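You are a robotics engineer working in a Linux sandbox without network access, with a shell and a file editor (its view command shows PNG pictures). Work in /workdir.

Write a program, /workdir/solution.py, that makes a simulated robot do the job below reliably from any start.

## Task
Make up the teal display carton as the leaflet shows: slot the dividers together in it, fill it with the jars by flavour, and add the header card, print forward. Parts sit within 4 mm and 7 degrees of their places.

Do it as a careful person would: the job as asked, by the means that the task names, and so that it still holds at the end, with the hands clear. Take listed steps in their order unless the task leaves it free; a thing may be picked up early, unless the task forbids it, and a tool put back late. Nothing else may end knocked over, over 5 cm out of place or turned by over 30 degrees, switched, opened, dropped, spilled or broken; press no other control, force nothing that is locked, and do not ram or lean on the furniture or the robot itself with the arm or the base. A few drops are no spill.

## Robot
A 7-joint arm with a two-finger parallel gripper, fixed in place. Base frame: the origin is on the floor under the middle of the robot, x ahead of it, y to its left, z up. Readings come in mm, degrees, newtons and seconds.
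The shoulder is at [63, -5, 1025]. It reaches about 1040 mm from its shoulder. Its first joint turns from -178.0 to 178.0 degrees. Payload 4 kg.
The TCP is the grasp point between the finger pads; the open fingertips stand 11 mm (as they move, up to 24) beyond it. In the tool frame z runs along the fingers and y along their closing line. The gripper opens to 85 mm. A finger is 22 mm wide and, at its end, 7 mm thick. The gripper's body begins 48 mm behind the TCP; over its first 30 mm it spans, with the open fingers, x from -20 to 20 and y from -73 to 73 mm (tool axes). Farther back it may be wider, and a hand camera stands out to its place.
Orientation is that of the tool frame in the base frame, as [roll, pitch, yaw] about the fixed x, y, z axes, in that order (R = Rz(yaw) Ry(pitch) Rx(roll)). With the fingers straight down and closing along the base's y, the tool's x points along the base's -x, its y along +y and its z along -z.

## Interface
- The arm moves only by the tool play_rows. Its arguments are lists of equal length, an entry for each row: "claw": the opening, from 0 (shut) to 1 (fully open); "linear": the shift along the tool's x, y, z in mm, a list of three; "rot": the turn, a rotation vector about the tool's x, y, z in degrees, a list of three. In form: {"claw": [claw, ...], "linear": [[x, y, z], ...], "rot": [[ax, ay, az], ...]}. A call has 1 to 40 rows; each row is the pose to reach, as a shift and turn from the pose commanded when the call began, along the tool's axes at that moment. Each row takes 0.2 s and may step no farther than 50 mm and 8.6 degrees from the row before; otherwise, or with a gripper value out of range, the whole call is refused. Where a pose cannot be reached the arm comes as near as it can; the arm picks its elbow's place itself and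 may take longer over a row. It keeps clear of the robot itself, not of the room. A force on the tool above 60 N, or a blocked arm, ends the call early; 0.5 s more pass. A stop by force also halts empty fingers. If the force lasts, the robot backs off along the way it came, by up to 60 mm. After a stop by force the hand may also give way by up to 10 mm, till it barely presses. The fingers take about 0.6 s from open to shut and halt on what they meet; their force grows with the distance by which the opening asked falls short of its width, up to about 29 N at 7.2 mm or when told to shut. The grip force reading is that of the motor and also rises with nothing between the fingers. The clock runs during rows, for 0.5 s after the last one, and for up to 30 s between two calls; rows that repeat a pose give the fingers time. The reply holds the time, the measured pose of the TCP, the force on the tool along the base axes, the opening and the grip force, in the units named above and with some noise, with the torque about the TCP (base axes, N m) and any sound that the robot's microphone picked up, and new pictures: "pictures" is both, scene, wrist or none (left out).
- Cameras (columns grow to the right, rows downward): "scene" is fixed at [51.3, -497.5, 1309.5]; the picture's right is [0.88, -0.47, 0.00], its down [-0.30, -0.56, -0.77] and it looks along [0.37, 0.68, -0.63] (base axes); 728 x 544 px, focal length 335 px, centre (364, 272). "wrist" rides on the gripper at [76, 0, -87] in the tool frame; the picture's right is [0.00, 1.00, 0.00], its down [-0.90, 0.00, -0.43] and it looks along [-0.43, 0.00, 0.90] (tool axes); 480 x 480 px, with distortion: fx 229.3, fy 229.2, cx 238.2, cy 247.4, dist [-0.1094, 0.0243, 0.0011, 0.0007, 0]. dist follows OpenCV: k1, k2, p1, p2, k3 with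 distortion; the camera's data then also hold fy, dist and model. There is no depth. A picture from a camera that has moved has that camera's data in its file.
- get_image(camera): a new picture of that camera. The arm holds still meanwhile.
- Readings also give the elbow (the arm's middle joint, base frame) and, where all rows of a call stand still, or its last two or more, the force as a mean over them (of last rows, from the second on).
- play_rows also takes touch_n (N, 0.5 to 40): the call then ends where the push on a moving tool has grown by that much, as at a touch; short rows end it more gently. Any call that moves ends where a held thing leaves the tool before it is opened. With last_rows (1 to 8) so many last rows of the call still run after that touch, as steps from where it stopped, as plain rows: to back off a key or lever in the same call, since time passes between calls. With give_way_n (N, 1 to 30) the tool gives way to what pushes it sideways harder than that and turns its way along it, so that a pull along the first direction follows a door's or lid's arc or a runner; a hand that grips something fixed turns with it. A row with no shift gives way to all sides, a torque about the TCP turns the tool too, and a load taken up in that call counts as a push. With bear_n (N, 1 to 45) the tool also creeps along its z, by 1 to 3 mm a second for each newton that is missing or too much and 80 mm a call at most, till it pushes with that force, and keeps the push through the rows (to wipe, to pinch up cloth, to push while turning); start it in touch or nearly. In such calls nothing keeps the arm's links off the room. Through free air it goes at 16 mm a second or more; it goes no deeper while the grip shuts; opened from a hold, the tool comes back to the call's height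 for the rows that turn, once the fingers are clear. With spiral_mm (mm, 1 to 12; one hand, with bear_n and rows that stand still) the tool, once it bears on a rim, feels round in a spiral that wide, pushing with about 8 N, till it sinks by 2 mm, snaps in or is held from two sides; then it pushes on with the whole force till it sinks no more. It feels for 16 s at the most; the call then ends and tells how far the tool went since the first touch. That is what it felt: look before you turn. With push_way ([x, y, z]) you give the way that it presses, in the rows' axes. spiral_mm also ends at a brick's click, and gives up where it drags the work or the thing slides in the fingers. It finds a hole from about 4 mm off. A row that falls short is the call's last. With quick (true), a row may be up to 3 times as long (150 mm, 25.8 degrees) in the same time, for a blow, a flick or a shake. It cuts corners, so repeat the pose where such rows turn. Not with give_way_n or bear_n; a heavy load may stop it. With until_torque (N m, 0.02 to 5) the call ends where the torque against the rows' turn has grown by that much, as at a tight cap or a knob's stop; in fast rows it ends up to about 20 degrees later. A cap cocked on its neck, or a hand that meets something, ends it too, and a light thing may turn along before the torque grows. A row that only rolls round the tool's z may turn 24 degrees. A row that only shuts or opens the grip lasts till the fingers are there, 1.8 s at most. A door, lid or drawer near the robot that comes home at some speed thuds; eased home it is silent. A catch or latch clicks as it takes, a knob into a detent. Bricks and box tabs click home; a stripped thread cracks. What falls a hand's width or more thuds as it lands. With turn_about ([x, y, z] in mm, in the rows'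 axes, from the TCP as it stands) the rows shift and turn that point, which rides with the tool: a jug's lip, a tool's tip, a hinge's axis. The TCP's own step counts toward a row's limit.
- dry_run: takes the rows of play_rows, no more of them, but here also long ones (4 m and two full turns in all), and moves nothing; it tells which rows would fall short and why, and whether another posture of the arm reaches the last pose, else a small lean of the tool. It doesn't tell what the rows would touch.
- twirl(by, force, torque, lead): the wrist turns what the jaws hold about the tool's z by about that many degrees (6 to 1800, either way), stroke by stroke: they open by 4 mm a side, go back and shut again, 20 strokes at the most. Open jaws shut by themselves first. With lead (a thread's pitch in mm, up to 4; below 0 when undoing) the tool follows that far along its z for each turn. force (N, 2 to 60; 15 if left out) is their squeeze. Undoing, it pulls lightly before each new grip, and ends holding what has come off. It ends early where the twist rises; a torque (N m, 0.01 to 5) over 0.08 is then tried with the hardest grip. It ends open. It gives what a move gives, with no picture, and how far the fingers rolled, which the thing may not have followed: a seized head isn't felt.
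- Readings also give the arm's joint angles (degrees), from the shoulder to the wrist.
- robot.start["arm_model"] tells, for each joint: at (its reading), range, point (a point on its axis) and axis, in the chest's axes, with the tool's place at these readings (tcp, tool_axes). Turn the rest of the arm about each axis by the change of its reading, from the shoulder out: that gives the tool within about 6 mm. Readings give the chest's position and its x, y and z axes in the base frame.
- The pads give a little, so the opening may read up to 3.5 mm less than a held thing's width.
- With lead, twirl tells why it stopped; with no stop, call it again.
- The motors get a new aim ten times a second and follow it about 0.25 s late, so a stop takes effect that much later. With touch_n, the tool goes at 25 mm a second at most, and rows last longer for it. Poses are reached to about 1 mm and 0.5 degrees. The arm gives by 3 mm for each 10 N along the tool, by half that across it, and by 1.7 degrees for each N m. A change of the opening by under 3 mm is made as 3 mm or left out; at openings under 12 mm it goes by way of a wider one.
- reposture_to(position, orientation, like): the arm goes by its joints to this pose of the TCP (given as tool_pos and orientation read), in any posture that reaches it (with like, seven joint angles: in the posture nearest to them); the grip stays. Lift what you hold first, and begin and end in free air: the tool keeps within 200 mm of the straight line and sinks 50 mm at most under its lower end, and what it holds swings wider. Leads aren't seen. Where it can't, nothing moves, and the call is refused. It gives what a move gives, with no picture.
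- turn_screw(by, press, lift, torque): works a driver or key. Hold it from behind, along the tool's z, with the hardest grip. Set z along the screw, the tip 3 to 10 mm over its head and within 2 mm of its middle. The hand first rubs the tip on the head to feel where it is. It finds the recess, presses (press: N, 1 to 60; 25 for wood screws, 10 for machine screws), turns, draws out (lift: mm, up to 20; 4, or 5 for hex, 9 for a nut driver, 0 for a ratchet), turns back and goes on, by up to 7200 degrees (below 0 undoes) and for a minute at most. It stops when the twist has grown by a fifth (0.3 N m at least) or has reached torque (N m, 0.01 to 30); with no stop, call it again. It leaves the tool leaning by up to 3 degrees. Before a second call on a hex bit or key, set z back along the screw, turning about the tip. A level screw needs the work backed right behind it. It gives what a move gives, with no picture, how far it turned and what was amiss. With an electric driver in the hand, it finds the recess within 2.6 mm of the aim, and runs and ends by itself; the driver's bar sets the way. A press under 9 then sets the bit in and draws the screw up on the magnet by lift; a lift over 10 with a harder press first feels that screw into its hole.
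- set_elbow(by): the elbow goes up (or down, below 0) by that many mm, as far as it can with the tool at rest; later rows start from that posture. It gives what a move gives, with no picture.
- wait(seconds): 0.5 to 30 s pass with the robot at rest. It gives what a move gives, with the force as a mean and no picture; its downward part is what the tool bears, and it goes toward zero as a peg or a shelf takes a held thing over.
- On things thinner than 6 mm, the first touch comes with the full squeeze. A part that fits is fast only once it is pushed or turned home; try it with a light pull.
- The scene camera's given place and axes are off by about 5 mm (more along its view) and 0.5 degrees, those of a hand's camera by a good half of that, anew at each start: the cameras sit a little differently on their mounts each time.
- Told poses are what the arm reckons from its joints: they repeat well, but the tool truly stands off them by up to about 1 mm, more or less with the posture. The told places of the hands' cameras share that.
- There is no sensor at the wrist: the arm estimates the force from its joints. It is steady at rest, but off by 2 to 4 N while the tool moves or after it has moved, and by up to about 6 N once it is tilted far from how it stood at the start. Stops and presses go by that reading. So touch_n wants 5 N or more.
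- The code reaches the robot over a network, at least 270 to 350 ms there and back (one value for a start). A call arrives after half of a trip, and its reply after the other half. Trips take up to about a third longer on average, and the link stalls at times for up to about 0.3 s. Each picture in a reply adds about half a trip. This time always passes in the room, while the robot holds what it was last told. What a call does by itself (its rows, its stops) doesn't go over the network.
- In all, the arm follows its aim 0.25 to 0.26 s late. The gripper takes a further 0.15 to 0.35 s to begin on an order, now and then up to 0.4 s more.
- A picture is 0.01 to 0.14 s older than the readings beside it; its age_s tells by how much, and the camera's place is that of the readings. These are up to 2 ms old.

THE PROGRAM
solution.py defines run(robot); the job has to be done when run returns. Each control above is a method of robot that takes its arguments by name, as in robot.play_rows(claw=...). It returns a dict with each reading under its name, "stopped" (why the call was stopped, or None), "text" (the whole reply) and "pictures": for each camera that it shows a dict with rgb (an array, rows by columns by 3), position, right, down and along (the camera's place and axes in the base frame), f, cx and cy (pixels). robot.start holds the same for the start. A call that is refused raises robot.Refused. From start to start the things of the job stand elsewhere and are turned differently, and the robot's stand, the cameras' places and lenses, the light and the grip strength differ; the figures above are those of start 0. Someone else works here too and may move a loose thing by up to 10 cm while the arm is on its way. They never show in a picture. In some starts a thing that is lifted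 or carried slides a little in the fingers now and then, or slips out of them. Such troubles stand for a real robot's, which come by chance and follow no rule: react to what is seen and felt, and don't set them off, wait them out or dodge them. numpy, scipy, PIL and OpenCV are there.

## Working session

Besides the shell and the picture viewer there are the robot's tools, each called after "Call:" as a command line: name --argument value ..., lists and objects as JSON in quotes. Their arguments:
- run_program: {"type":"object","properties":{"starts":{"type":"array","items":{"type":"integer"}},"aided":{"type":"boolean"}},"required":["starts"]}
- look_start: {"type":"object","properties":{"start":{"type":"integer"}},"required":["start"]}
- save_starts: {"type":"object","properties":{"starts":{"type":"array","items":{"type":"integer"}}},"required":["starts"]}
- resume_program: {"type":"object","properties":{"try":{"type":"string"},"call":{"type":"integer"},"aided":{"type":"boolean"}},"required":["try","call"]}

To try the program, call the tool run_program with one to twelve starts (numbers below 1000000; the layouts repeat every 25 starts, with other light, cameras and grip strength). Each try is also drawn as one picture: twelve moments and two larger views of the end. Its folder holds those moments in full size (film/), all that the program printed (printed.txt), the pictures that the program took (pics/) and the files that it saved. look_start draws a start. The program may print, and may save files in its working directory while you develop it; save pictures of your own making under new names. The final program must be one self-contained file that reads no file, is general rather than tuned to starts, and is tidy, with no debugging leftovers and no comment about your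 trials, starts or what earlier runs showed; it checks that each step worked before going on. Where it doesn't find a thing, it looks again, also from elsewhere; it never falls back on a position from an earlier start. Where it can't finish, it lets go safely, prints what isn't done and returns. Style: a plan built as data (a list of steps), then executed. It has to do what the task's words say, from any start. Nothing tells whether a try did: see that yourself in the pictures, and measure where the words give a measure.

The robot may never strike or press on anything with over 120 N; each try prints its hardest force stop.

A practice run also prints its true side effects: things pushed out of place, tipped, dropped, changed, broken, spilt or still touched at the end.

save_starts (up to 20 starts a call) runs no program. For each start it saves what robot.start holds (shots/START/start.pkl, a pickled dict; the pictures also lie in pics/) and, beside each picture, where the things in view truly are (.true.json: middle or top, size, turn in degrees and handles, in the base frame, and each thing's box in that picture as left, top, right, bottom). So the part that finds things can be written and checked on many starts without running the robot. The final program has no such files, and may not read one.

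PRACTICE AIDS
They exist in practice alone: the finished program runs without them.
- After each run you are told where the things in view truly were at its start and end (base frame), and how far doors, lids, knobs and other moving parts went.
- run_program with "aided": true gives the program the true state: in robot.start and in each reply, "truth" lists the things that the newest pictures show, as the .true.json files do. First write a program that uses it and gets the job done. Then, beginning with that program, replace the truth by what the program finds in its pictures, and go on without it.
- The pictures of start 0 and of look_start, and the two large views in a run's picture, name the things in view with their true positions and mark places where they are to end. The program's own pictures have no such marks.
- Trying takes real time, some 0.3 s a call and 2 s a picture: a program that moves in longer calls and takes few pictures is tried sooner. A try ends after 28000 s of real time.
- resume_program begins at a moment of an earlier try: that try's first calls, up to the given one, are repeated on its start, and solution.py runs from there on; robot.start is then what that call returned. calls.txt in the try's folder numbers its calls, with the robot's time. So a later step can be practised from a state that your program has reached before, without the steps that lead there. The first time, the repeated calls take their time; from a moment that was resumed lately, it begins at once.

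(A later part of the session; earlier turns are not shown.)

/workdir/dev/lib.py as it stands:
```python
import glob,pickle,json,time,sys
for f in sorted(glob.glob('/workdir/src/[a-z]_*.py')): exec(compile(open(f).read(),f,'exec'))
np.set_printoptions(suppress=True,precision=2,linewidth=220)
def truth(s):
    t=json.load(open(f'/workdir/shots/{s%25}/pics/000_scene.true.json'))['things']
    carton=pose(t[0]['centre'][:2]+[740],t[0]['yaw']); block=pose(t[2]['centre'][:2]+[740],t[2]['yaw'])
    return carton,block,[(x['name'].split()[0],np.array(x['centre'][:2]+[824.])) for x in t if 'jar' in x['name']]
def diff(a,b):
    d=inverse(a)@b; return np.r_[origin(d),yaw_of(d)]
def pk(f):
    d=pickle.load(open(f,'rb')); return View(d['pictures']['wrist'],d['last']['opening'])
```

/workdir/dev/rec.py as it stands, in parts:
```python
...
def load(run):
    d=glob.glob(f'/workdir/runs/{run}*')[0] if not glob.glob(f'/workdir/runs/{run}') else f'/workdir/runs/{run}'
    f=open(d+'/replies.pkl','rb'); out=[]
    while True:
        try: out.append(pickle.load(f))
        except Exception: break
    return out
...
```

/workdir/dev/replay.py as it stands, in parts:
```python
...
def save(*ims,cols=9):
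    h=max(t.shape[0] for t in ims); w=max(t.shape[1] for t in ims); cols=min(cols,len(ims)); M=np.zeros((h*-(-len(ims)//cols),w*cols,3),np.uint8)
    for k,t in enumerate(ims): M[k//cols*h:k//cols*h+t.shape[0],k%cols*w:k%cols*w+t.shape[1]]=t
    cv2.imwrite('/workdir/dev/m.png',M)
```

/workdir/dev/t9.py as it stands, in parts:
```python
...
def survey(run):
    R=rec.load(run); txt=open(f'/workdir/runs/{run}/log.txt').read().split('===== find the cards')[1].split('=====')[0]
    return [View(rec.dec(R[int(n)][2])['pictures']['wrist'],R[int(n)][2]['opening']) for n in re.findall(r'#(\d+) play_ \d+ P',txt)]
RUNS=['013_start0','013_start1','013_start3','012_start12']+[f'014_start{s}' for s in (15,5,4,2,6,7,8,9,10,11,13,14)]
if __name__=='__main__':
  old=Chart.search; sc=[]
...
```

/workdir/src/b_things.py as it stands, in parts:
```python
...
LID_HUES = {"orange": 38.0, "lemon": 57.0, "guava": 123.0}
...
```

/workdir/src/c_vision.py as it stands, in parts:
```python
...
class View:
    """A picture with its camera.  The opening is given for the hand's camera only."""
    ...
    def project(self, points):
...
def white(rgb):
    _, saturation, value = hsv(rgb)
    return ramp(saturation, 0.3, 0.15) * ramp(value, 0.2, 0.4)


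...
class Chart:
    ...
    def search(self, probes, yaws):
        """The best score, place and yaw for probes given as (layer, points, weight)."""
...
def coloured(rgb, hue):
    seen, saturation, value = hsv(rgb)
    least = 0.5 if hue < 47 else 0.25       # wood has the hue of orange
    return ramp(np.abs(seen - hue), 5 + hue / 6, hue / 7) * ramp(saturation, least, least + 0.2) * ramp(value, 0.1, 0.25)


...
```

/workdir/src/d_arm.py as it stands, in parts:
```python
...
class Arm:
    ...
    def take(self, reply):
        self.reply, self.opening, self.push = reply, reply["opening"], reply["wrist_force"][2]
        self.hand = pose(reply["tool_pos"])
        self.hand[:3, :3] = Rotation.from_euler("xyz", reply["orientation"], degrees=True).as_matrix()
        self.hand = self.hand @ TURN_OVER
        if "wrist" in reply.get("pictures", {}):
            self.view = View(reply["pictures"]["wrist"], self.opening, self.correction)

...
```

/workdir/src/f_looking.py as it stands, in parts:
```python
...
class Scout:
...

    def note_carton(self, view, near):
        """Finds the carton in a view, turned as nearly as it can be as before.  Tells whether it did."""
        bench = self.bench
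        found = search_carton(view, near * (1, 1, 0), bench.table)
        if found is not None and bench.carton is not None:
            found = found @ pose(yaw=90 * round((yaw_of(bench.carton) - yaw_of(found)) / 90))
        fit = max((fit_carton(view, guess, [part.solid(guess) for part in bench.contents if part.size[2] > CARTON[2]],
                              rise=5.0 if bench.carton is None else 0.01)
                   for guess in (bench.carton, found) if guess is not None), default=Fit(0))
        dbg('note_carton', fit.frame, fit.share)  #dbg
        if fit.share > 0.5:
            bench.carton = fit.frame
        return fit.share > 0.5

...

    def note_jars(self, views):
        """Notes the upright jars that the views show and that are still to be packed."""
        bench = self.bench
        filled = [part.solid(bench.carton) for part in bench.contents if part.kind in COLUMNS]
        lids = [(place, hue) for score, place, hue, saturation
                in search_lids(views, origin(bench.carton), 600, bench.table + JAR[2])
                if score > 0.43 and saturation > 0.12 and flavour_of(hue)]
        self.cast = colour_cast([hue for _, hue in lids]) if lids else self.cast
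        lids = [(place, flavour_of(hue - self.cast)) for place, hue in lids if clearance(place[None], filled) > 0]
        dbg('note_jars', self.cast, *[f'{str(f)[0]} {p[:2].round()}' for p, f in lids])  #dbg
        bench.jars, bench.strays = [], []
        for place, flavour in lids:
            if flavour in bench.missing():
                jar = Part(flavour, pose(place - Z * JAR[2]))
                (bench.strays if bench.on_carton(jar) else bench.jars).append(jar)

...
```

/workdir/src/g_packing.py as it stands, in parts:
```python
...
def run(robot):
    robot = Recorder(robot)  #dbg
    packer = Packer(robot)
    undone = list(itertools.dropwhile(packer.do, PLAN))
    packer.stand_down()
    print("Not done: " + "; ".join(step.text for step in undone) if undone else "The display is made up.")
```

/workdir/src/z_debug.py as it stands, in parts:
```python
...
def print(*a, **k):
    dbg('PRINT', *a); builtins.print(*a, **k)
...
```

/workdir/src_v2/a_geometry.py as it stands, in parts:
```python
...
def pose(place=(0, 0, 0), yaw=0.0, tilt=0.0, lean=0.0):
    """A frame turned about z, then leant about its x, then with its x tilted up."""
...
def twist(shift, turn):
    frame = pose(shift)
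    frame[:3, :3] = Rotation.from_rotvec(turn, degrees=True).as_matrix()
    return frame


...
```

Call:
run_program --starts '[21,24,100,101,102,103,104,105]' --aided true

```text
start 21: the program ran to its end; ended at 578 s after 141 calls; force stops 0; side effects: none; picture: runs/018_start21/film.png
truly, at the start (base frame, mm): display carton middle [585.0, -176.0, 767.0], turned -138.0 degrees; brown divider strip middle [703.0, 105.0, 771.0], turned -149.0 degrees; white divider strip middle [744.0, 34.0, 771.0], turned -149.0 degrees; brown divider strip middle [724.0, 69.0, 771.0], turned -149.0 degrees; white divider strip middle [765.0, -1.0, 771.0], turned -149.0 degrees; header card middle [785.0, -35.0, 821.0], turned -149.0 degrees; orange trial jar middle [633.0, 175.0, 782.0], turned -57.0 degrees; orange trial jar middle [466.0, -27.0, 782.0], turned -159.0 degrees; orange trial jar middle [442.0, -281.0, 782.0], turned 102.0 degrees; lemon trial jar middle [543.0, 23.0, 782.0], turned -41.0 degrees; lemon trial jar middle [389.0, -187.0, 782.0], turned -68.0 degrees; lemon trial jar middle [503.0, -351.0, 782.0], turned 103.0 degrees; guava trial jar middle [509.0, 110.0, 782.0], turned 159.0 degrees; guava trial jar middle [423.0, -99.0, 782.0], turned -111.0 degrees; guava trial jar middle [280.0, -183.0, 782.0], turned 54.0 degrees; slotted block middle [746.0, 31.0, 751.0], turned -149.0 degrees
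truly, at the end (base frame, mm): display carton middle [600.0, -181.0, 767.0], turned -143.0 degrees; brown divider strip middle [615.0, -200.0, 769.0], turned -143.0 degrees; white divider strip middle [620.0, -160.0, 769.0], turned 127.0 degrees; brown divider strip middle [580.0, -155.0, 769.0], turned -143.0 degrees; white divider strip middle [575.0, -195.0, 769.0], turned 128.0 degrees; header card middle [704.0, 108.0, 821.0], turned -150.0 degrees; orange trial jar middle [632.0, 175.0, 765.0], turned 110.0 degrees; orange trial jar middle [466.0, -27.0, 782.0], turned -159.0 degrees; orange trial jar middle [442.0, -281.0, 782.0], turned 102.0 degrees; lemon trial jar middle [544.0, 25.0, 782.0], turned -41.0 degrees; lemon trial jar middle [389.0, -187.0, 782.0], turned -68.0 degrees; lemon trial jar middle [503.0, -351.0, 782.0], turned 103.0 degrees; guava trial jar middle [509.0, 110.0, 782.0], turned 159.0 degrees; guava trial jar middle [423.0, -99.0, 782.0], turned -111.0 degrees; guava trial jar middle [280.0, -183.0, 782.0], turned 54.0 degrees; slotted block middle [746.0, 32.0, 751.0], turned -150.0 degrees
Could not put the orange jar in the back row: the orange jar has slipped out of the fingers
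Could not put the orange jar in the back row: the orange jar has slipped out of the fingers
Could not put the orange jar in the back row: the orange jar has slipped out of the fingers
Could not put the orange jar in the back row: the fallen orange jar is not where it was
Not done: put the orange jar in the back row; put the lemon jar in the back row; put the guava jar in the back row; put the orange jar in the middle row; put the lemon jar in the middle row; put the guava jar in the middle row; put the orange jar in the front row; put the lemon jar in the front row; put the guava jar in the front row; check the jars; bring the header's slot within reach; add the header card, print forward; put the carton back; check the display

start 24: the program ran to its end; ended at 422 s after 102 calls; force stops 0; side effects: dm orange0 on the floor; picture: runs/018_start24/film.png
truly, at the start (base frame, mm): display carton middle [560.0, -170.0, 767.0], turned -48.0 degrees; brown divider strip middle [711.0, 53.0, 771.0], turned -157.0 degrees; white divider strip middle [743.0, -22.0, 771.0], turned -157.0 degrees; brown divider strip middle [727.0, 15.0, 771.0], turned -157.0 degrees; white divider strip middle [760.0, -60.0, 771.0], turned -157.0 degrees; header card middle [775.0, -96.0, 821.0], turned -157.0 degrees; orange trial jar middle [679.0, 144.0, 782.0], turned -10.0 degrees; orange trial jar middle [442.0, -81.0, 782.0], turned -49.0 degrees; orange trial jar middle [421.0, -352.0, 782.0], turned -17.0 degrees; lemon trial jar middle [489.0, -20.0, 782.0], turned 164.0 degrees; lemon trial jar middle [408.0, -247.0, 782.0], turned 39.0 degrees; lemon trial jar middle [513.0, -418.0, 782.0], turned -54.0 degrees; guava trial jar middle [584.0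, 83.0, 782.0], turned -11.0 degrees; guava trial jar middle [382.0, -139.0, 782.0], turned -56.0 degrees; guava trial jar middle [325.0, -207.0, 782.0], turned -24.0 degrees
truly, at the end (base frame, mm): display carton middle [568.0, -171.0, 767.0], turned -48.0 degrees; brown divider strip middle [585.0, -154.0, 769.0], turned 132.0 degrees; white divider strip middle [545.0, -153.0, 769.0], turned -137.0 degrees; brown divider strip middle [543.0, -193.0, 769.0], turned 132.0 degrees; white divider strip middle [584.0, -195.0, 769.0], turned -137.0 degrees; header card middle [708.0, 51.0, 821.0], turned -156.0 degrees; orange trial jar middle [442.0, -81.0, 782.0], turned -49.0 degrees; orange trial jar middle [421.0, -352.0, 782.0], turned -17.0 degrees; lemon trial jar middle [489.0, -20.0, 782.0], turned 164.0 degrees; lemon trial jar middle [408.0, -247.0, 782.0], turned 39.0 degrees; lemon trial jar middle [513.0, -418.0, 782.0], turned -54.0 degrees; guava trial jar middle [584.0, 83.0, 782.0], turned -12.0 degrees; guava trial jar middle [382.0, -139.0, 782.0], turned -56.0 degrees; guava trial jar middle [325.0, -207.0, 782.0], turned -24.0 degrees
Could not put the orange jar in the back row: the orange jar has slipped out of the fingers
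Could not put the orange jar in the back row: the fallen orange jar is not where it was
Not done: put the orange jar in the back row; put the lemon jar in the back row; put the guava jar in the back row; put the orange jar in the middle row; put the lemon jar in the middle row; put the guava jar in the middle row; put the orange jar in the front row; put the lemon jar in the front row; put the guava jar in the front row; check the jars; bring the header's slot within reach; add the header card, print forward; put the carton back; check the display

start 100: the program ran to its end; ended at 409 s after 103 calls; force stops 0; side effects: none; picture: runs/018_start100/film.png
truly, at the start (base frame, mm): display carton middle [611.0, -192.0, 767.0], turned -135.0 degrees; brown divider strip middle [736.0, -29.0, 771.0], turned -136.0 degrees; white divider strip middle [793.0, -88.0, 771.0], turned -136.0 degrees; brown divider strip middle [765.0, -58.0, 771.0], turned -136.0 degrees; white divider strip middle [821.0, -118.0, 771.0], turned -136.0 degrees; header card middle [848.0, -146.0, 821.0], turned -136.0 degrees; orange trial jar middle [736.0, 63.0, 782.0], turned -147.0 degrees; orange trial jar middle [502.0, -54.0, 782.0], turned -55.0 degrees; orange trial jar middle [488.0, -331.0, 782.0], turned -27.0 degrees; lemon trial jar middle [567.0, -6.0, 782.0], turned -37.0 degrees; lemon trial jar middle [448.0, -249.0, 782.0], turned -74.0 degrees; lemon trial jar middle [577.0, -376.0, 782.0], turned -14.0 degrees; guava trial jar middle [649.0, 27.0, 782.0], turned -29.0 degrees; guava trial jar middle [454.0, -118.0, 782.0], turned 138.0 degrees; guava trial jar middle [331.0, -239.0, 782.0], turned -50.0 degrees
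truly, at the end (base frame, mm): display carton middle [621.0, -188.0, 767.0], turned -136.0 degrees; brown divider strip middle [638.0, -205.0, 769.0], turned -136.0 degrees; white divider strip middle [639.0, -166.0, 769.0], turned 135.0 degrees; brown divider strip middle [599.0, -165.0, 769.0], turned -136.0 degrees; white divider strip middle [598.0, -204.0, 769.0], turned 134.0 degrees; header card middle [769.0, -61.0, 821.0], turned -137.0 degrees; orange trial jar middle [736.0, 63.0, 782.0], turned -147.0 degrees; orange trial jar middle [502.0, -54.0, 782.0], turned -55.0 degrees; orange trial jar middle [652.0, -214.0, 817.0], turned -6.0 degrees; lemon trial jar middle [567.0, -6.0, 782.0], turned -37.0 degrees; lemon trial jar middle [448.0, -249.0, 782.0], turned -74.0 degrees; lemon trial jar middle [577.0, -376.0, 782.0], turned -14.0 degrees; guava trial jar middle [649.0, 27.0, 782.0], turned -29.0 degrees; guava trial jar middle [454.0, -118.0, 782.0], turned 138.0 degrees; guava trial jar middle [331.0, -239.0, 782.0], turned -50.0 degrees; slotted block middle [796.0, -94.0, 751.0], turned -137.0 degrees
Could not slot in the front brown divider: the brown card did not go in
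Could not put the orange jar in the back row: the orange jar has slipped out of the fingers
Could not put the orange jar in the back row: the fallen orange jar is not where it was
Not done: put the orange jar in the back row; put the lemon jar in the back row; put the guava jar in the back row; put the orange jar in the middle row; put the lemon jar in the middle row; put the guava jar in the middle row; put the orange jar in the front row; put the lemon jar in the front row; put the guava jar in the front row; check the jars; bring the header's slot within reach; add the header card, print forward; put the carton back; check the display

start 101: the program ran to its end; ended at 604 s after 143 calls; force stops 0; side effects: none; picture: runs/018_start101/film.png
truly, at the start (base frame, mm): display carton middle [620.0, -198.0, 767.0], turned -144.0 degrees; brown divider strip middle [749.0, 72.0, 771.0], turned -166.0 degrees; white divider strip middle [768.0, -7.0, 771.0], turned -166.0 degrees; brown divider strip middle [759.0, 33.0, 771.0], turned -166.0 degrees; white divider strip middle [778.0, -47.0, 771.0], turned -166.0 degrees; header card middle [788.0, -85.0, 821.0], turned -166.0 degrees; orange trial jar middle [716.0, 178.0, 782.0], turned -51.0 degrees; orange trial jar middle [476.0, -43.0, 782.0], turned -47.0 degrees; orange trial jar middle [486.0, -304.0, 782.0], turned -25.0 degrees; lemon trial jar middle [520.0, 44.0, 782.0], turned 25.0 degrees; lemon trial jar middle [371.0, -237.0, 782.0], turned -71.0 degrees; lemon trial jar middle [576.0, -389.0, 782.0], turned -28.0 degrees; guava trial jar middle [577.0, 92.0, 782.0], turned -43.0 degrees; guava trial jar middle [397.0, -148.0, 782.0], turned -55.0 degrees; guava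 trial jar middle [301.0, -180.0, 782.0], turned 164.0 degrees; slotted block middle [769.0, -10.0, 751.0], turned -166.0 degrees
truly, at the end (base frame, mm): display carton middle [621.0, -190.0, 767.0], turned -147.0 degrees; brown divider strip middle [635.0, -211.0, 769.0], turned -147.0 degrees; white divider strip middle [777.0, -9.0, 771.0], turned -166.0 degrees; brown divider strip middle [759.0, 30.0, 771.0], turned -166.0 degrees; white divider strip middle [787.0, -48.0, 771.0], turned -166.0 degrees; header card middle [795.0, -84.0, 821.0], turned -166.0 degrees; orange trial jar middle [716.0, 178.0, 782.0], turned -51.0 degrees; orange trial jar middle [476.0, -43.0, 782.0], turned -47.0 degrees; orange trial jar middle [486.0, -304.0, 782.0], turned -25.0 degrees; lemon trial jar middle [520.0, 44.0, 782.0], turned 25.0 degrees; lemon trial jar middle [371.0, -237.0, 782.0], turned -71.0 degrees; lemon trial jar middle [576.0, -389.0, 782.0], turned -28.0 degrees; guava trial jar middle [577.0, 92.0, 782.0], turned -43.0 degrees; guava trial jar middle [397.0, -148.0, 782.0], turned -55.0 degrees; guava trial jar middle [301.0, -180.0, 782.0], turned 164.0 degrees; slotted block middle [777.0, -11.0, 751.0], turned -166.0 degrees
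Could not slot in the back brown divider: the brown card has slipped out of the fingers
Could not slot in the front brown divider: the brown card did not go in
Could not slot in the front brown divider: the brown card sits askew in the fingers
Could not slot in the front brown divider: the brown card did not go in
Could not slot in the front brown divider: the brown card sits askew in the fingers
Could not slot in the front brown divider: the brown card has slipped out of the fingers
Could not slot in the front brown divider: the brown card sits askew in the fingers
Could not slot in the front brown divider: the brown card sits askew in the fingers
Not done: slot in the front brown divider; bring the header within reach; slot in the left white divider; set the header aside to make room for the hand; slot in the right white divider; put the orange jar in the back row; put the lemon jar in the back row; put the guava jar in the back row; put the orange jar in the middle row; put the lemon jar in the middle row; put the guava jar in the middle row; put the orange jar in the front row; put the lemon jar in the front row; put the guava jar in the front row; check the jars; bring the header's slot within reach; add the header card, print forward; put the carton back; check the display

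start 102: the program ran to its end; ended at 585 s after 144 calls; force stops 0; side effects: none; picture: runs/018_start102/film.png
truly, at the start (base frame, mm): display carton middle [565.0, -240.0, 767.0], turned -131.0 degrees; brown divider strip middle [745.0, -4.0, 771.0], turned -158.0 degrees; white divider strip middle [775.0, -80.0, 771.0], turned -158.0 degrees; brown divider strip middle [760.0, -42.0, 771.0], turned -158.0 degrees; white divider strip middle [790.0, -119.0, 771.0], turned -158.0 degrees; header card middle [805.0, -155.0, 821.0], turned -158.0 degrees; orange trial jar middle [711.0, 93.0, 782.0], turned -47.0 degrees; orange trial jar middle [461.0, -86.0, 782.0], turned -54.0 degrees; orange trial jar middle [366.0, -365.0, 782.0], turned 70.0 degrees; lemon trial jar middle [529.0, -32.0, 782.0], turned -37.0 degrees; lemon trial jar middle [364.0, -248.0, 782.0], turned 112.0 degrees; lemon trial jar middle [497.0, -418.0, 782.0], turned 70.0 degrees; guava trial jar middle [581.0, 48.0, 782.0], turned -119.0 degrees; guava trial jar middle [334.0, -160.0, 782.0], turned 84.0 degrees; guava trial jar middle [271.0, -225.0, 782.0], turned 115.0 degrees
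truly, at the end (base frame, mm): display carton middle [571.0, -241.0, 767.0], turned -131.0 degrees; brown divider strip middle [589.0, -257.0, 769.0], turned -131.0 degrees; white divider strip middle [587.0, -217.0, 769.0], turned 139.0 degrees; brown divider strip middle [546.0, -220.0, 769.0], turned -131.0 degrees; white divider strip middle [549.0, -260.0, 769.0], turned 139.0 degrees; header card middle [747.0, -5.0, 821.0], turned -158.0 degrees; orange trial jar middle [644.0, 62.0, 782.0], turned 45.0 degrees; orange trial jar middle [461.0, -86.0, 782.0], turned -54.0 degrees; orange trial jar middle [366.0, -365.0, 782.0], turned 70.0 degrees; lemon trial jar middle [529.0, -32.0, 782.0], turned -37.0 degrees; lemon trial jar middle [364.0, -248.0, 782.0], turned 112.0 degrees; lemon trial jar middle [497.0, -418.0, 782.0], turned 70.0 degrees; guava trial jar middle [578.0, 48.0, 782.0], turned -119.0 degrees; guava trial jar middle [334.0, -160.0, 782.0], turned 84.0 degrees; guava trial jar middle [271.0, -225.0, 782.0], turned 115.0 degrees; slotted block middle [777.0, -84.0, 751.0], turned -158.0 degrees
Could not set the header aside to make room for the hand: the header card did not go in
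Could not put the orange jar in the back row: the orange jar has slipped out of the fingers
Could not put the orange jar in the back row: the orange jar has slipped out of the fingers
Could not put the orange jar in the back row: the orange jar has slipped out of the fingers
Could not put the orange jar in the back row: the hand did not get where it should
Could not put the orange jar in the back row: the hand did not get where it should
Could not put the orange jar in the back row: the hand did not get where it should
Could not put the orange jar in the back row: the hand did not get where it should
Not done: put the orange jar in the back row; put the lemon jar in the back row; put the guava jar in the back row; put the orange jar in the middle row; put the lemon jar in the middle row; put the guava jar in the middle row; put the orange jar in the front row; put the lemon jar in the front row; put the guava jar in the front row; check the jars; bring the header's slot within reach; add the header card, print forward; put the carton back; check the display

start 103: the program ran to its end; ended at 564 s after 140 calls; force stops 0; side effects: dm orange1 on the floor; picture: runs/018_start103/film.png
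truly, at the start (base frame, mm): display carton middle [673.0, -199.0, 767.0], turned -93.0 degrees; brown divider strip middle [583.0, 28.0, 771.0], turned -89.0 degrees; white divider strip middle [665.0, 29.0, 771.0], turned -89.0 degrees; brown divider strip middle [624.0, 28.0, 771.0], turned -89.0 degrees; white divider strip middle [706.0, 29.0, 771.0], turned -89.0 degrees; header card middle [745.0, 30.0, 821.0], turned -89.0 degrees; orange trial jar middle [637.0, 196.0, 782.0], turned 75.0 degrees; orange trial jar middle [507.0, -191.0, 782.0], turned -83.0 degrees; orange trial jar middle [670.0, -366.0, 782.0], turned 82.0 degrees; lemon trial jar middle [516.0, -112.0, 782.0], turned 24.0 degrees; lemon trial jar middle [583.0, -347.0, 782.0], turned -112.0 degrees; lemon trial jar middle [812.0, -362.0, 782.0], turned 58.0 degrees; guava trial jar middle [501.0, -12.0, 782.0], turned 5.0 degrees; guava trial jar middle [498.0, -281.0, 782.0], turned 74.0 degrees; guava trial jar middle [506.0, -365.0, 782.0], turned 79.0 degrees; wing nut middle [610.0, 320.0, 749.0], turned -70.0 degrees
truly, at the end (base frame, mm): display carton middle [679.0, -203.0, 767.0], turned -93.0 degrees; brown divider strip middle [703.0, -204.0, 769.0], turned 87.0 degrees; white divider strip middle [676.0, -174.0, 769.0], turned 176.0 degrees; brown divider strip middle [646.0, -201.0, 769.0], turned 87.0 degrees; white divider strip middle [673.0, -231.0, 769.0], turned 177.0 degrees; header card middle [583.0, 29.0, 821.0], turned -91.0 degrees; orange trial jar middle [677.0, -145.0, 786.0], turned 44.0 degrees; orange trial jar middle [311.0, -152.0, 25.0], turned -79.0 degrees; orange trial jar middle [736.0, -149.0, 786.0], turned 102.0 degrees; lemon trial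 jar middle [675.0, -203.0, 786.0], turned 35.0 degrees; lemon trial jar middle [733.0, -206.0, 786.0], turned -137.0 degrees; lemon trial jar middle [812.0, -362.0, 782.0], turned 58.0 degrees; guava trial jar middle [501.0, -12.0, 782.0], turned 5.0 degrees; guava trial jar middle [672.0, -259.0, 786.0], turned 125.0 degrees; guava trial jar middle [729.0, -262.0, 786.0], turned 63.0 degrees; drink mix display leaflet middle [906.0, -74.0, 873.0], turned -88.0 degrees
Could not put the orange jar in the front row: the orange jar has slipped out of the fingers
Could not put the orange jar in the front row: the fallen orange jar is not where it was
Not done: put the orange jar in the front row; put the lemon jar in the front row; put the guava jar in the front row; check the jars; bring the header's slot within reach; add the header card, print forward; put the carton back; check the display

start 104: the program ran to its end; ended at 839 s after 197 calls; force stops 0; side effects: dm guava0 on the floor; picture: runs/018_start104/film.png
truly, at the start (base frame, mm): display carton middle [613.0, -155.0, 767.0], turned 137.0 degrees; brown divider strip middle [732.0, 22.0, 771.0], turned -129.0 degrees; white divider strip middle [796.0, -29.0, 771.0], turned -129.0 degrees; brown divider strip middle [764.0, -4.0, 771.0], turned -129.0 degrees; white divider strip middle [828.0, -55.0, 771.0], turned -129.0 degrees; header card middle [858.0, -79.0, 821.0], turned -129.0 degrees; orange trial jar middle [680.0, 127.0, 782.0], turned 172.0 degrees; orange trial jar middle [502.0, -64.0, 782.0], turned 118.0 degrees; orange trial jar middle [438.0, -302.0, 782.0], turned -36.0 degrees; lemon trial jar middle [534.0, 27.0, 782.0], turned -34.0 degrees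; lemon trial jar middle [399.0, -230.0, 782.0], turned 135.0 degrees; lemon trial jar middle [540.0, -383.0, 782.0], turned 117.0 degrees; guava trial jar middle [608.0, 86.0, 782.0], turned -52.0 degrees; guava trial jar middle [398.0, -102.0, 782.0], turned 3.0 degrees; guava trial jar middle [342.0, -177.0, 782.0], turned -93.0 degrees
truly, at the end (base frame, mm): display carton middle [619.0, -155.0, 767.0], turned 137.0 degrees; brown divider strip middle [603.0, -173.0, 769.0], turned 137.0 degrees; white divider strip middle [644.0, -171.0, 769.0], turned -133.0 degrees; brown divider strip middle [642.0, -131.0, 769.0], turned 137.0 degrees; white divider strip middle [602.0, -132.0, 769.0], turned -134.0 degrees; header card middle [761.0, -2.0, 821.0], turned -130.0 degrees; orange trial jar middle [624.0, -234.0, 786.0], turned 142.0 degrees; orange trial jar middle [494.0, -75.0, 782.0], turned 119.0 degrees; orange trial jar middle [664.0, -192.0, 786.0], turned -26.0 degrees; lemon trial jar middle [542.0, -379.0, 782.0], turned -28.0 degrees; lemon trial jar middle [399.0, -230.0, 782.0], turned 135.0 degrees; lemon trial jar middle [583.0, -194.0, 786.0], turned 94.0 degrees; guava trial jar middle [582.0, 77.0, 25.0], turned 61.0 degrees; guava trial jar middle [541.0, -154.0, 786.0], turned -108.0 degrees; guava trial jar middle [342.0, -177.0, 782.0], turned -93.0 degrees; drink mix display leaflet middle [787.0, -403.0, 873.0], turned -130.0 degrees
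Could not put the lemon jar in the back row: the lemon jar has slipped out of the fingers
Could not put the lemon jar in the back row: the lemon jar has slipped out of the fingers
Could not put the guava jar in the back row: the guava jar has slipped out of the fingers
Could not put the lemon jar in the middle row: the lemon jar has slipped out of the fingers
Could not put the lemon jar in the middle row: the guava jar has slipped out of the fingers
Could not put the lemon jar in the middle row: the fallen guava jar is not where it was
Not done: put the lemon jar in the middle row; put the guava jar in the middle row; put the orange jar in the front row; put the lemon jar in the front row; put the guava jar in the front row; check the jars; bring the header's slot within reach; add the header card, print forward; put the carton back; check the display

start 105: the program ran to its end; ended at 757 s after 190 calls; force stops 0; side effects: none; picture: runs/018_start105/film.png
truly, at the start (base frame, mm): display carton middle [623.0, 327.0, 767.0], turned -44.0 degrees; brown divider strip middle [413.0, 461.0, 771.0], turned -39.0 degrees; white divider strip middle [465.0, 524.0, 771.0], turned -39.0 degrees; brown divider strip middle [439.0, 492.0, 771.0], turned -39.0 degrees; white divider strip middle [491.0, 556.0, 771.0], turned -39.0 degrees; header card middle [516.0, 586.0, 821.0], turned -39.0 degrees; orange trial jar middle [329.0, 604.0, 782.0], turned -29.0 degrees; orange trial jar middle [491.0, 220.0, 782.0], turned 22.0 degrees; orange trial jar middle [774.0, 232.0, 782.0], turned -145.0 degrees; lemon trial jar middle [425.0, 284.0, 782.0], turned 51.0 degrees; lemon trial jar middle [652.0, 159.0, 782.0], turned 45.0 degrees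; lemon trial jar middle [840.0, 285.0, 782.0], turned 47.0 degrees; guava trial jar middle [344.0, 338.0, 782.0], turned 149.0 degrees; guava trial jar middle [562.0, 180.0, 782.0], turned 33.0 degrees; guava trial jar middle [626.0, 71.0, 782.0], turned -140.0 degrees
truly, at the end (base frame, mm): display carton middle [633.0, 324.0, 767.0], turned -44.0 degrees; brown divider strip middle [651.0, 341.0, 769.0], turned 136.0 degrees; white divider strip middle [610.0, 340.0, 769.0], turned -134.0 degrees; brown divider strip middle [611.0, 300.0, 769.0], turned 136.0 degrees; white divider strip middle [652.0, 301.0, 769.0], turned -134.0 degrees; header card middle [370.0, 457.0, 821.0], turned -59.0 degrees; orange trial jar middle [629.0, 400.0, 786.0], turned -50.0 degrees; orange trial jar middle [491.0, 220.0, 782.0], turned 22.0 degrees; orange trial jar middle [774.0, 232.0, 782.0], turned -145.0 degrees; lemon trial jar middle [425.0, 284.0, 782.0], turned 51.0 degrees; lemon trial jar middle [626.0, 297.0, 836.0], turned 5.0 degrees; lemon trial jar middle [840.0, 285.0, 782.0], turned 47.0 degrees; guava trial jar middle [344.0, 338.0, 782.0], turned 149.0 degrees; guava trial jar middle [562.0, 180.0, 782.0], turned 33.0 degrees; guava trial jar middle [626.0, 71.0, 782.0], turned -140.0 degrees; drink mix display leaflet middle [822.0, 539.0, 873.0], turned -45.0 degrees
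Could not slot in the back brown divider: the brown card did not go in
Could not put the lemon jar in the back row: the lemon jar has slipped out of the fingers
Could not put the lemon jar in the back row: the fingers did not shut on the lemon jar
Could not put the lemon jar in the back row: the fingers did not shut on the lemon jar
Could not put the lemon jar in the back row: the fingers did not shut on the lemon jar
Could not put the lemon jar in the back row: the fingers did not shut on the lemon jar
Could not put the lemon jar in the back row: the fingers did not shut on the lemon jar
Could not put the lemon jar in the back row: the fingers did not shut on the lemon jar
Not done: put the lemon jar in the back row; put the guava jar in the back row; put the orange jar in the middle row; put the lemon jar in the middle row; put the guava jar in the middle row; put the orange jar in the front row; put the lemon jar in the front row; put the guava jar in the front row; check the jars; bring the header's slot within reach; add the header card, print forward; put the carton back; check the display
```

```bash
cd /workdir; for s in 21 24 100 102 103 104 105; do echo "--- $s"; grep -E "^  #|INJECT|note_strays|sight_stray|rescue|PRINT|^grasp .*jar|TRUE.*jar.* ([1-9][0-9]+|[5-9])$" runs/018_start$s/log.txt | awk '/^  #/{n=$1; next}{print n, $0}' | sed -n '/INJECT/,$p' | sed -E 's/Could not put the [a-z]+ jar in the [a-z]+ row: //; s/ trial jar//; s/ +TRUE/ TRUE/; s/\.[0-9] / /g' | cut -c1-190 | head -32; done
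```

```text
--- 21
#88 INJECT 14 28
#89 TRUE orange (633.0, -10.0, 765.0) -84.00 90
#89 PRINT the orange jar has slipped out of the fingers
#90 TRUE orange (630.0, -5.0, 765.0) -84.00 89
#94 note_strays orange 0.34 <630 -4 761.9|-174 92 0.0>
#95 note_strays orange 0.36 <631 -3 764.5|-172 87 0.0>
#96 note_strays orange 0.38 <632 -4 762.9|-171 84 0.0>
#98 sight_stray 0.41 <630 -3 761.1|-170 82 0.0>
#98 rescue 9.87 <7 1 60.1|-168 75 0.0> <647 -2 770.9|11 -7 11.9> <632 175 739.2|108 -0 0.0> <628 182 799.3|-60 75 0.0>
#101 TRUE orange (629.0, -4.0, 765.0) -83.00 89
#101 grasp orange jar 49.70
#102 TRUE orange (631.0, 179.0, 885.0) 162.00 6
#103 TRUE orange (631.0, 178.0, 784.0) 162.00 6
#109 grasp orange jar 50.00
#109 INJECT 13 28
#110 PRINT the orange jar has slipped out of the fingers
#118 grasp orange jar 49.10
#118 INJECT 3 16
#119 TRUE orange (627.0, 22.0, 765.0) 127.00 90
#119 PRINT the orange jar has slipped out of the fingers
#125 note_strays orange 0.33 <625 21 764.0|-143 92 0.0>
#126 note_strays orange 0.36 <625 21 764.0|-143 91 0.0>
#127 note_strays orange 0.38 <625 21 764.3|-143 91 0.0>
#129 sight_stray 0.46 <627 20 760.6|-144 88 0.0>
#129 rescue 15.14 <8 -0 42.0|180 90 0.0> <627 20 768.6|36 1 0.0> <592 161 764.2|-160 90 0.0> <632 175 772.2|20 -0 0.0>
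#133 TRUE orange (627.0, 21.0, 765.0) 126.00 90
#133 grasp orange jar 49.10
#134 TRUE orange (632.0, 176.0, 874.0) 110.00 92
#135 TRUE orange (633.0, 175.0, 765.0) 110.00 91
#136 TRUE orange (633.0, 175.0, 765.0) 110.00 90
#137 TRUE orange (632.0, 175.0, 765.0) 110.00 90
#140 sight_stray 0.30 <633 175 759.3|-160 89 0.0>
--- 24
#89 INJECT 8 21
#90 TRUE orange (581.0, 153.0, 27.0) -10.00 90
#90 PRINT the orange jar has slipped out of the fingers
#91 TRUE orange (775.0, -238.0, 25.0) 132.00 90
#92 TRUE orange (775.0, -239.0, 25.0) 133.00 90
#95 note_strays orange 0.30 <421 -392 804.5|-89 77 0.0>
#96 note_strays orange 0.31 <417 -392 805.0|-94 79 -0.0>
#97 note_strays orange 0.31 <420 -392 807.1|-89 79 0.0>
#98 note_strays orange 0.31 <417 -392 804.5|-94 78 0.0>
#99 note_strays orange 0.31 <417 -392 799.6|-94 73 0.0>
#101 sight_stray 0.22 <453 -376 791.7|-38 77 0.0>
#101 PRINT the fallen orange jar is not where it was
#102 PRINT Not done: put the orange jar in the back row; put the lemon jar in the back row; put the guava jar in the back row; put the orange jar in the middle row; put the lemon jar in the 
--- 100
#96 INJECT 12 18
#97 TRUE orange (652.0, -214.0, 817.0) -6.00 32
#97 PRINT the orange jar has slipped out of the fingers
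#102 sight_stray 0.30 <652 -216 816.9|-51 32 0.0>
#102 PRINT the fallen orange jar is not where it was
#103 PRINT Not done: put the orange jar in the back row; put the lemon jar in the back row; put the guava jar in the back row; put the orange jar in the middle row; put the lemon jar in the 
--- 102
#98 INJECT 16 22
#99 TRUE orange (596.0, -202.0, 812.0) -55.00 57
#99 PRINT the orange jar has slipped out of the fingers
#104 note_strays orange 0.42 <597 -201 810.9|48 62 0.0>
#106 sight_stray 0.36 <596 -201 810.6|48 59 0.0>
#106 rescue 2.21 <2 -0 65.7|180 15 0.0> <583 -216 824.6|-131 -44 -0.0> <710 94 739.8|-180 -0 0.0> <708 94 805.5|-0 15 0.0>
#110 grasp orange jar 49.20
#110 INJECT 20 27
#111 TRUE orange (648.0, -22.0, 765.0) -34.00 90
#111 PRINT the orange jar has slipped out of the fingers
#116 note_strays orange 0.36 <649 -19 764.3|59 97 0.0>
#117 note_strays orange 0.41 <648 -19 764.4|58 97 0.0>
#119 sight_stray 0.45 <648 -20 765.5|60 94 0.0>
#119 rescue 7.90 <7 -0 60.1|180 75 0.0> <639 -36 771.8|-120 -19 0.0> <710 94 739.8|120 -0 0.0> <706 100 799.8|-60 75 0.0>
#122 TRUE orange (649.0, -22.0, 765.0) -33.00 90
#122 grasp orange jar 49.90
#122 INJECT 8 27
#123 TRUE orange (620.0, -68.0, 765.0) -15.00 90
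#123 PRINT the orange jar has slipped out of the fingers
#124 TRUE orange (620.0, -67.0, 765.0) -15.00 90
#129 note_strays orange 0.49 <618 -66 766.5|75 91 0.0>
#132 sight_stray 0.47 <618 -66 769.0|75 93 0.0>
#132 rescue 6.83 <7 -0 60.1|180 75 0.0> <613 -84 775.6|-104 -18 0.0> <710 94 739.8|120 -0 0.0> <706 100 799.8|-60 75 0.0>
#135 TRUE orange (618.0, -67.0, 765.0) -15.00 90
#135 grasp orange jar 49.60
#136 TRUE orange (647.0, 45.0, 898.0) 42.00 21
#136 PRINT the hand did not get where it should
#137 TRUE orange (648.0, 44.0, 898.0) 43.00 21
#137 PRINT the hand did not get where it should
#138 TRUE orange (650.0, 44.0, 897.0) 43.00 20
#138 PRINT the hand did not get where it should
#139 TRUE orange (650.0, 44.0, 898.0) 43.00 20
--- 103
#130 INJECT 5 16
#131 TRUE orange (453.0, -269.0, 765.0) -162.00 89
#131 PRINT the orange jar has slipped out of the fingers
#132 TRUE orange (310.0, -151.0, 25.0) -79.00 90
#133 TRUE orange (311.0, -152.0, 25.0) -79.00 90
#136 note_strays orange 0.36 <775 -148 808.9|3 80 0.0>
#137 note_strays orange 0.37 <775 -149 809.0|1 81 0.0>
#139 sight_stray 0.25 <775 -144 817.8|3 73 0.0>
#139 PRINT the fallen orange jar is not where it was
#140 PRINT Not done: put the orange jar in the front row; put the lemon jar in the front row; put the guava jar in the front row; check the jars; bring the header's slot within reach; add th
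--- 104
#98 INJECT 11 16
#99 TRUE lemon (589.0, -185.0, 812.0) 126.00 61
#99 PRINT the lemon jar has slipped out of the fingers
#104 note_strays lemon 0.60 <589 -185 813.8|-128 60 0.0>
#106 sight_stray 0.50 <587 -184 813.1|-133 57 0.0>
#106 rescue 4.97 <6 0 76.0|-0 -60 0.0> <604 -165 837.2|-133 -2 0.0> <539 -378 740.1|180 -0 0.0> <532 -378 816.1|180 -60 0.0>
#110 TRUE lemon (589.0, -184.0, 812.0) 127.00 61
#110 grasp lemon jar 49.20
#117 grasp lemon jar 49.20
#118 PRINT the lemon jar has slipped out of the fingers
#124 grasp lemon jar 48.90
#131 grasp guava jar 49.20
#131 INJECT 10 17
#132 TRUE guava (508.0, -11.0, 765.0) -120.00 90
#132 PRINT the guava jar has slipped out of the fingers
#137 note_strays guava 0.37 <498 -2 763.5|152 90 0.0>
#138 note_strays guava 0.40 <508 -11 767.9|-31 93 0.0>
#140 sight_stray 0.43 <508 -12 761.3|-30 89 0.0>
#140 rescue
#143 grasp guava jar 49.20
#149 sight_stray 0.43 <508 -12 766.0|-31 92 0.0>
#149 rescue
#152 grasp orange jar 50.10
#158 sight_stray 0.43 <508 -12 761.0|-30 88 0.0>
#158 rescue
#161 grasp lemon jar 49.50
#161 INJECT 3 16
#162 TRUE lemon (582.0, 88.0, 765.0) -40.00 90
#162 PRINT the lemon jar has slipped out of the fingers
#168 note_strays lemon 0.38 <580 88 764.3|-129 92 0.0>
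#168 note_strays guava 0.36 <497 -5 767.1|150 89 0.0>
#169 note_strays lemon 0.26 <827 67 760.2|52 72 -0.0>
--- 105
#110 INJECT 10 17
#111 PRINT the lemon jar has slipped out of the fingers
#116 note_strays lemon 0.50 <627 297 832.3|67 0 0.0>
#118 sight_stray 0.43 <626 297 834.0|-76 1 0.0>
#118 rescue 0.33 <0 0 50.0|132 -0 0.0> <626 297 842.0|55 -0 -0.9> <332 602 738.7|-72 -0 0.0> <332 602 788.7|60 -0 0.0>
#122 grasp lemon jar 53.80
#124 PRINT the fingers did not shut on the lemon jar
#129 note_strays lemon 0.50 <627 297 833.2|103 1 0.0>
#131 sight_stray 0.43 <626 298 833.1|-88 0 0.0>
#131 rescue 0.30 <0 0 50.0|144 -0 0.0> <626 298 841.1|55 -0 -0.4> <332 602 738.7|-84 -0 0.0> <332 602 788.7|60 -0 0.0>
#135 grasp lemon jar 55.70
#137 PRINT the fingers did not shut on the lemon jar
#142 note_strays lemon 0.50 <627 297 832.6|42 0 0.0>
#144 sight_stray 0.44 <626 298 832.1|-112 0 0.0>
#144 rescue 0.38 <0 0 50.0|168 -0 0.0> <626 298 840.1|55 -0 -0.2> <332 602 738.7|-108 -0 0.0> <332 602 788.7|60 -0 0.0>
#148 grasp lemon jar 56.00
#150 PRINT the fingers did not shut on the lemon jar
#155 note_strays lemon 0.51 <627 297 833.4|50 0 0.0>
#157 sight_stray 0.43 <627 297 832.8|-103 0 0.0>
#157 rescue 0.35 <0 0 50.0|156 -0 0.0> <627 297 840.8|52 -0 -0.3> <332 602 738.7|-96 -0 0.0> <332 602 788.7|60 -0 0.0>
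#161 grasp lemon jar 56.30
#163 PRINT the fingers did not shut on the lemon jar
#168 note_strays lemon 0.50 <628 297 832.2|-172 0 0.0>
#170 sight_stray 0.43 <627 297 832.8|-93 0 0.0>
#170 rescue 0.32 <0 0 50.0|144 -0 0.0> <627 297 840.8|50 -0 -0.4> <332 602 738.7|-84 -0 0.0> <332 602 788.7|60 -0 0.0>
#174 grasp lemon jar 56.30
#176 PRINT the fingers did not shut on the lemon jar
#181 note_strays lemon 0.50 <628 297 833.2|147 0 -0.0>
#183 sight_stray 0.43 <627 297 833.0|-102 1 0.0>
#183 rescue 0.41 <0 0 50.0|168 -0 0.0> <627 297 841.0|65 -1 -0.2> <332 602 738.7|-108 -0 0.0> <332 602 788.7|60 -0 0.0>
#187 grasp lemon jar 55.00
#189 PRINT the fingers did not shut on the lemon jar
```

```bash
cd /workdir/dev && cat > u5.py <<'E'
# dataset of fallen-jar view sets
from replay import *
import re
def things(r):
    t=r.get('truth') or []
    return t.get('things',[]) if isinstance(t,dict) else t
def harvest(run):
    R=rec.load(run); L=open(f'/workdir/runs/{run}/log.txt').read().splitlines(); out=[]; n=0
    m=re.search(r'calibrated \[(.*?)\] \[(.*?)\]',' '.join(L)); corr=twist(*[np.array(g.split(),float) for g in m.groups()])
    cast=0; last=None
    for l in L:
        if l.startswith('  #'): n=int(l.split()[0][1:])
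        if l.startswith('note_jars'): cast=float(l.split()[1])
        if l.startswith('note_carton'): first=n
        ids=None
        if l.startswith('note_strays') or (run.startswith('017') and l.startswith('note_jars')):
            ids=[k for k in range(first,n+1) if R[k][2]['pictures']]
            if len(ids)!=5 or ids==last: ids=None
            else: last=ids
        if l.startswith('sight_stray'): ids=[k for k in range(n+1) if R[k][2]['pictures']][-2:]
        if ids:
            T={}
            for k in ids:
                for x in things(R[k][2]):
                    if 'jar' in x['name'] or 'header' in x['name']: 
                        key=next((q for q in T if np.linalg.norm(np.subtract(q,x['centre']))<15),tuple(x['centre'])); T[key]=x
                    if 'carton' in x['name']: C=pose(x['centre'][:2]+[740],x['yaw'])
            T=list(T.values()); odd=[x for x in T if 'jar' in x['name'] and x['centre'][2]>700 and (x['tilt']>4 or x['centre'][2]>790)]
            if len(ids)==2:
                v=View(rec.dec(R[ids[0]][2])['pictures']['wrist']); odd=sorted(odd,key=lambda x:np.linalg.norm(v.project(np.array(x['centre']))-(238,190)))[:1]
            for x in odd:
                out.append(dict(run=run,ids=ids,corr=corr,cast=cast,jar=x,others=[o for o in T if o is not x],carton=C,pics=[(rec.dec(R[k][2])['pictures']['wrist'],R[k][2]['opening']) for k in ids]))
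    return out
if __name__=='__main__':
    D=[d for r in sys.argv[1:] for d in harvest(r.split('/')[-1])]
    pickle.dump(D,open('strays.pkl','wb')); print(len(D))
    ims=[]
    for d in D:
        if len(d['ids'])==2:
            v=View(*d['pics'][0],d['corr']); c=np.clip(v.project(np.array(d['jar']['centre'])).astype(int),65,415); a=v.rgb[c[1]-65:c[1]+65,c[0]-65:c[0]+65]
            ims+= [a[:,:,::-1].astype(np.uint8),(np.dstack([white(a),white(a),coloured(a,LID_HUES[d['jar']['name'].split()[0]]+d['cast'])])*255).astype(np.uint8)]
    save(*[cv2.resize(i,None,fx=1.4,fy=1.4) for i in ims],cols=8)
E
python3 u5.py 017_start17 017_start18 ../runs/018_start{21,100,102,104,105}
```

```text
36
```

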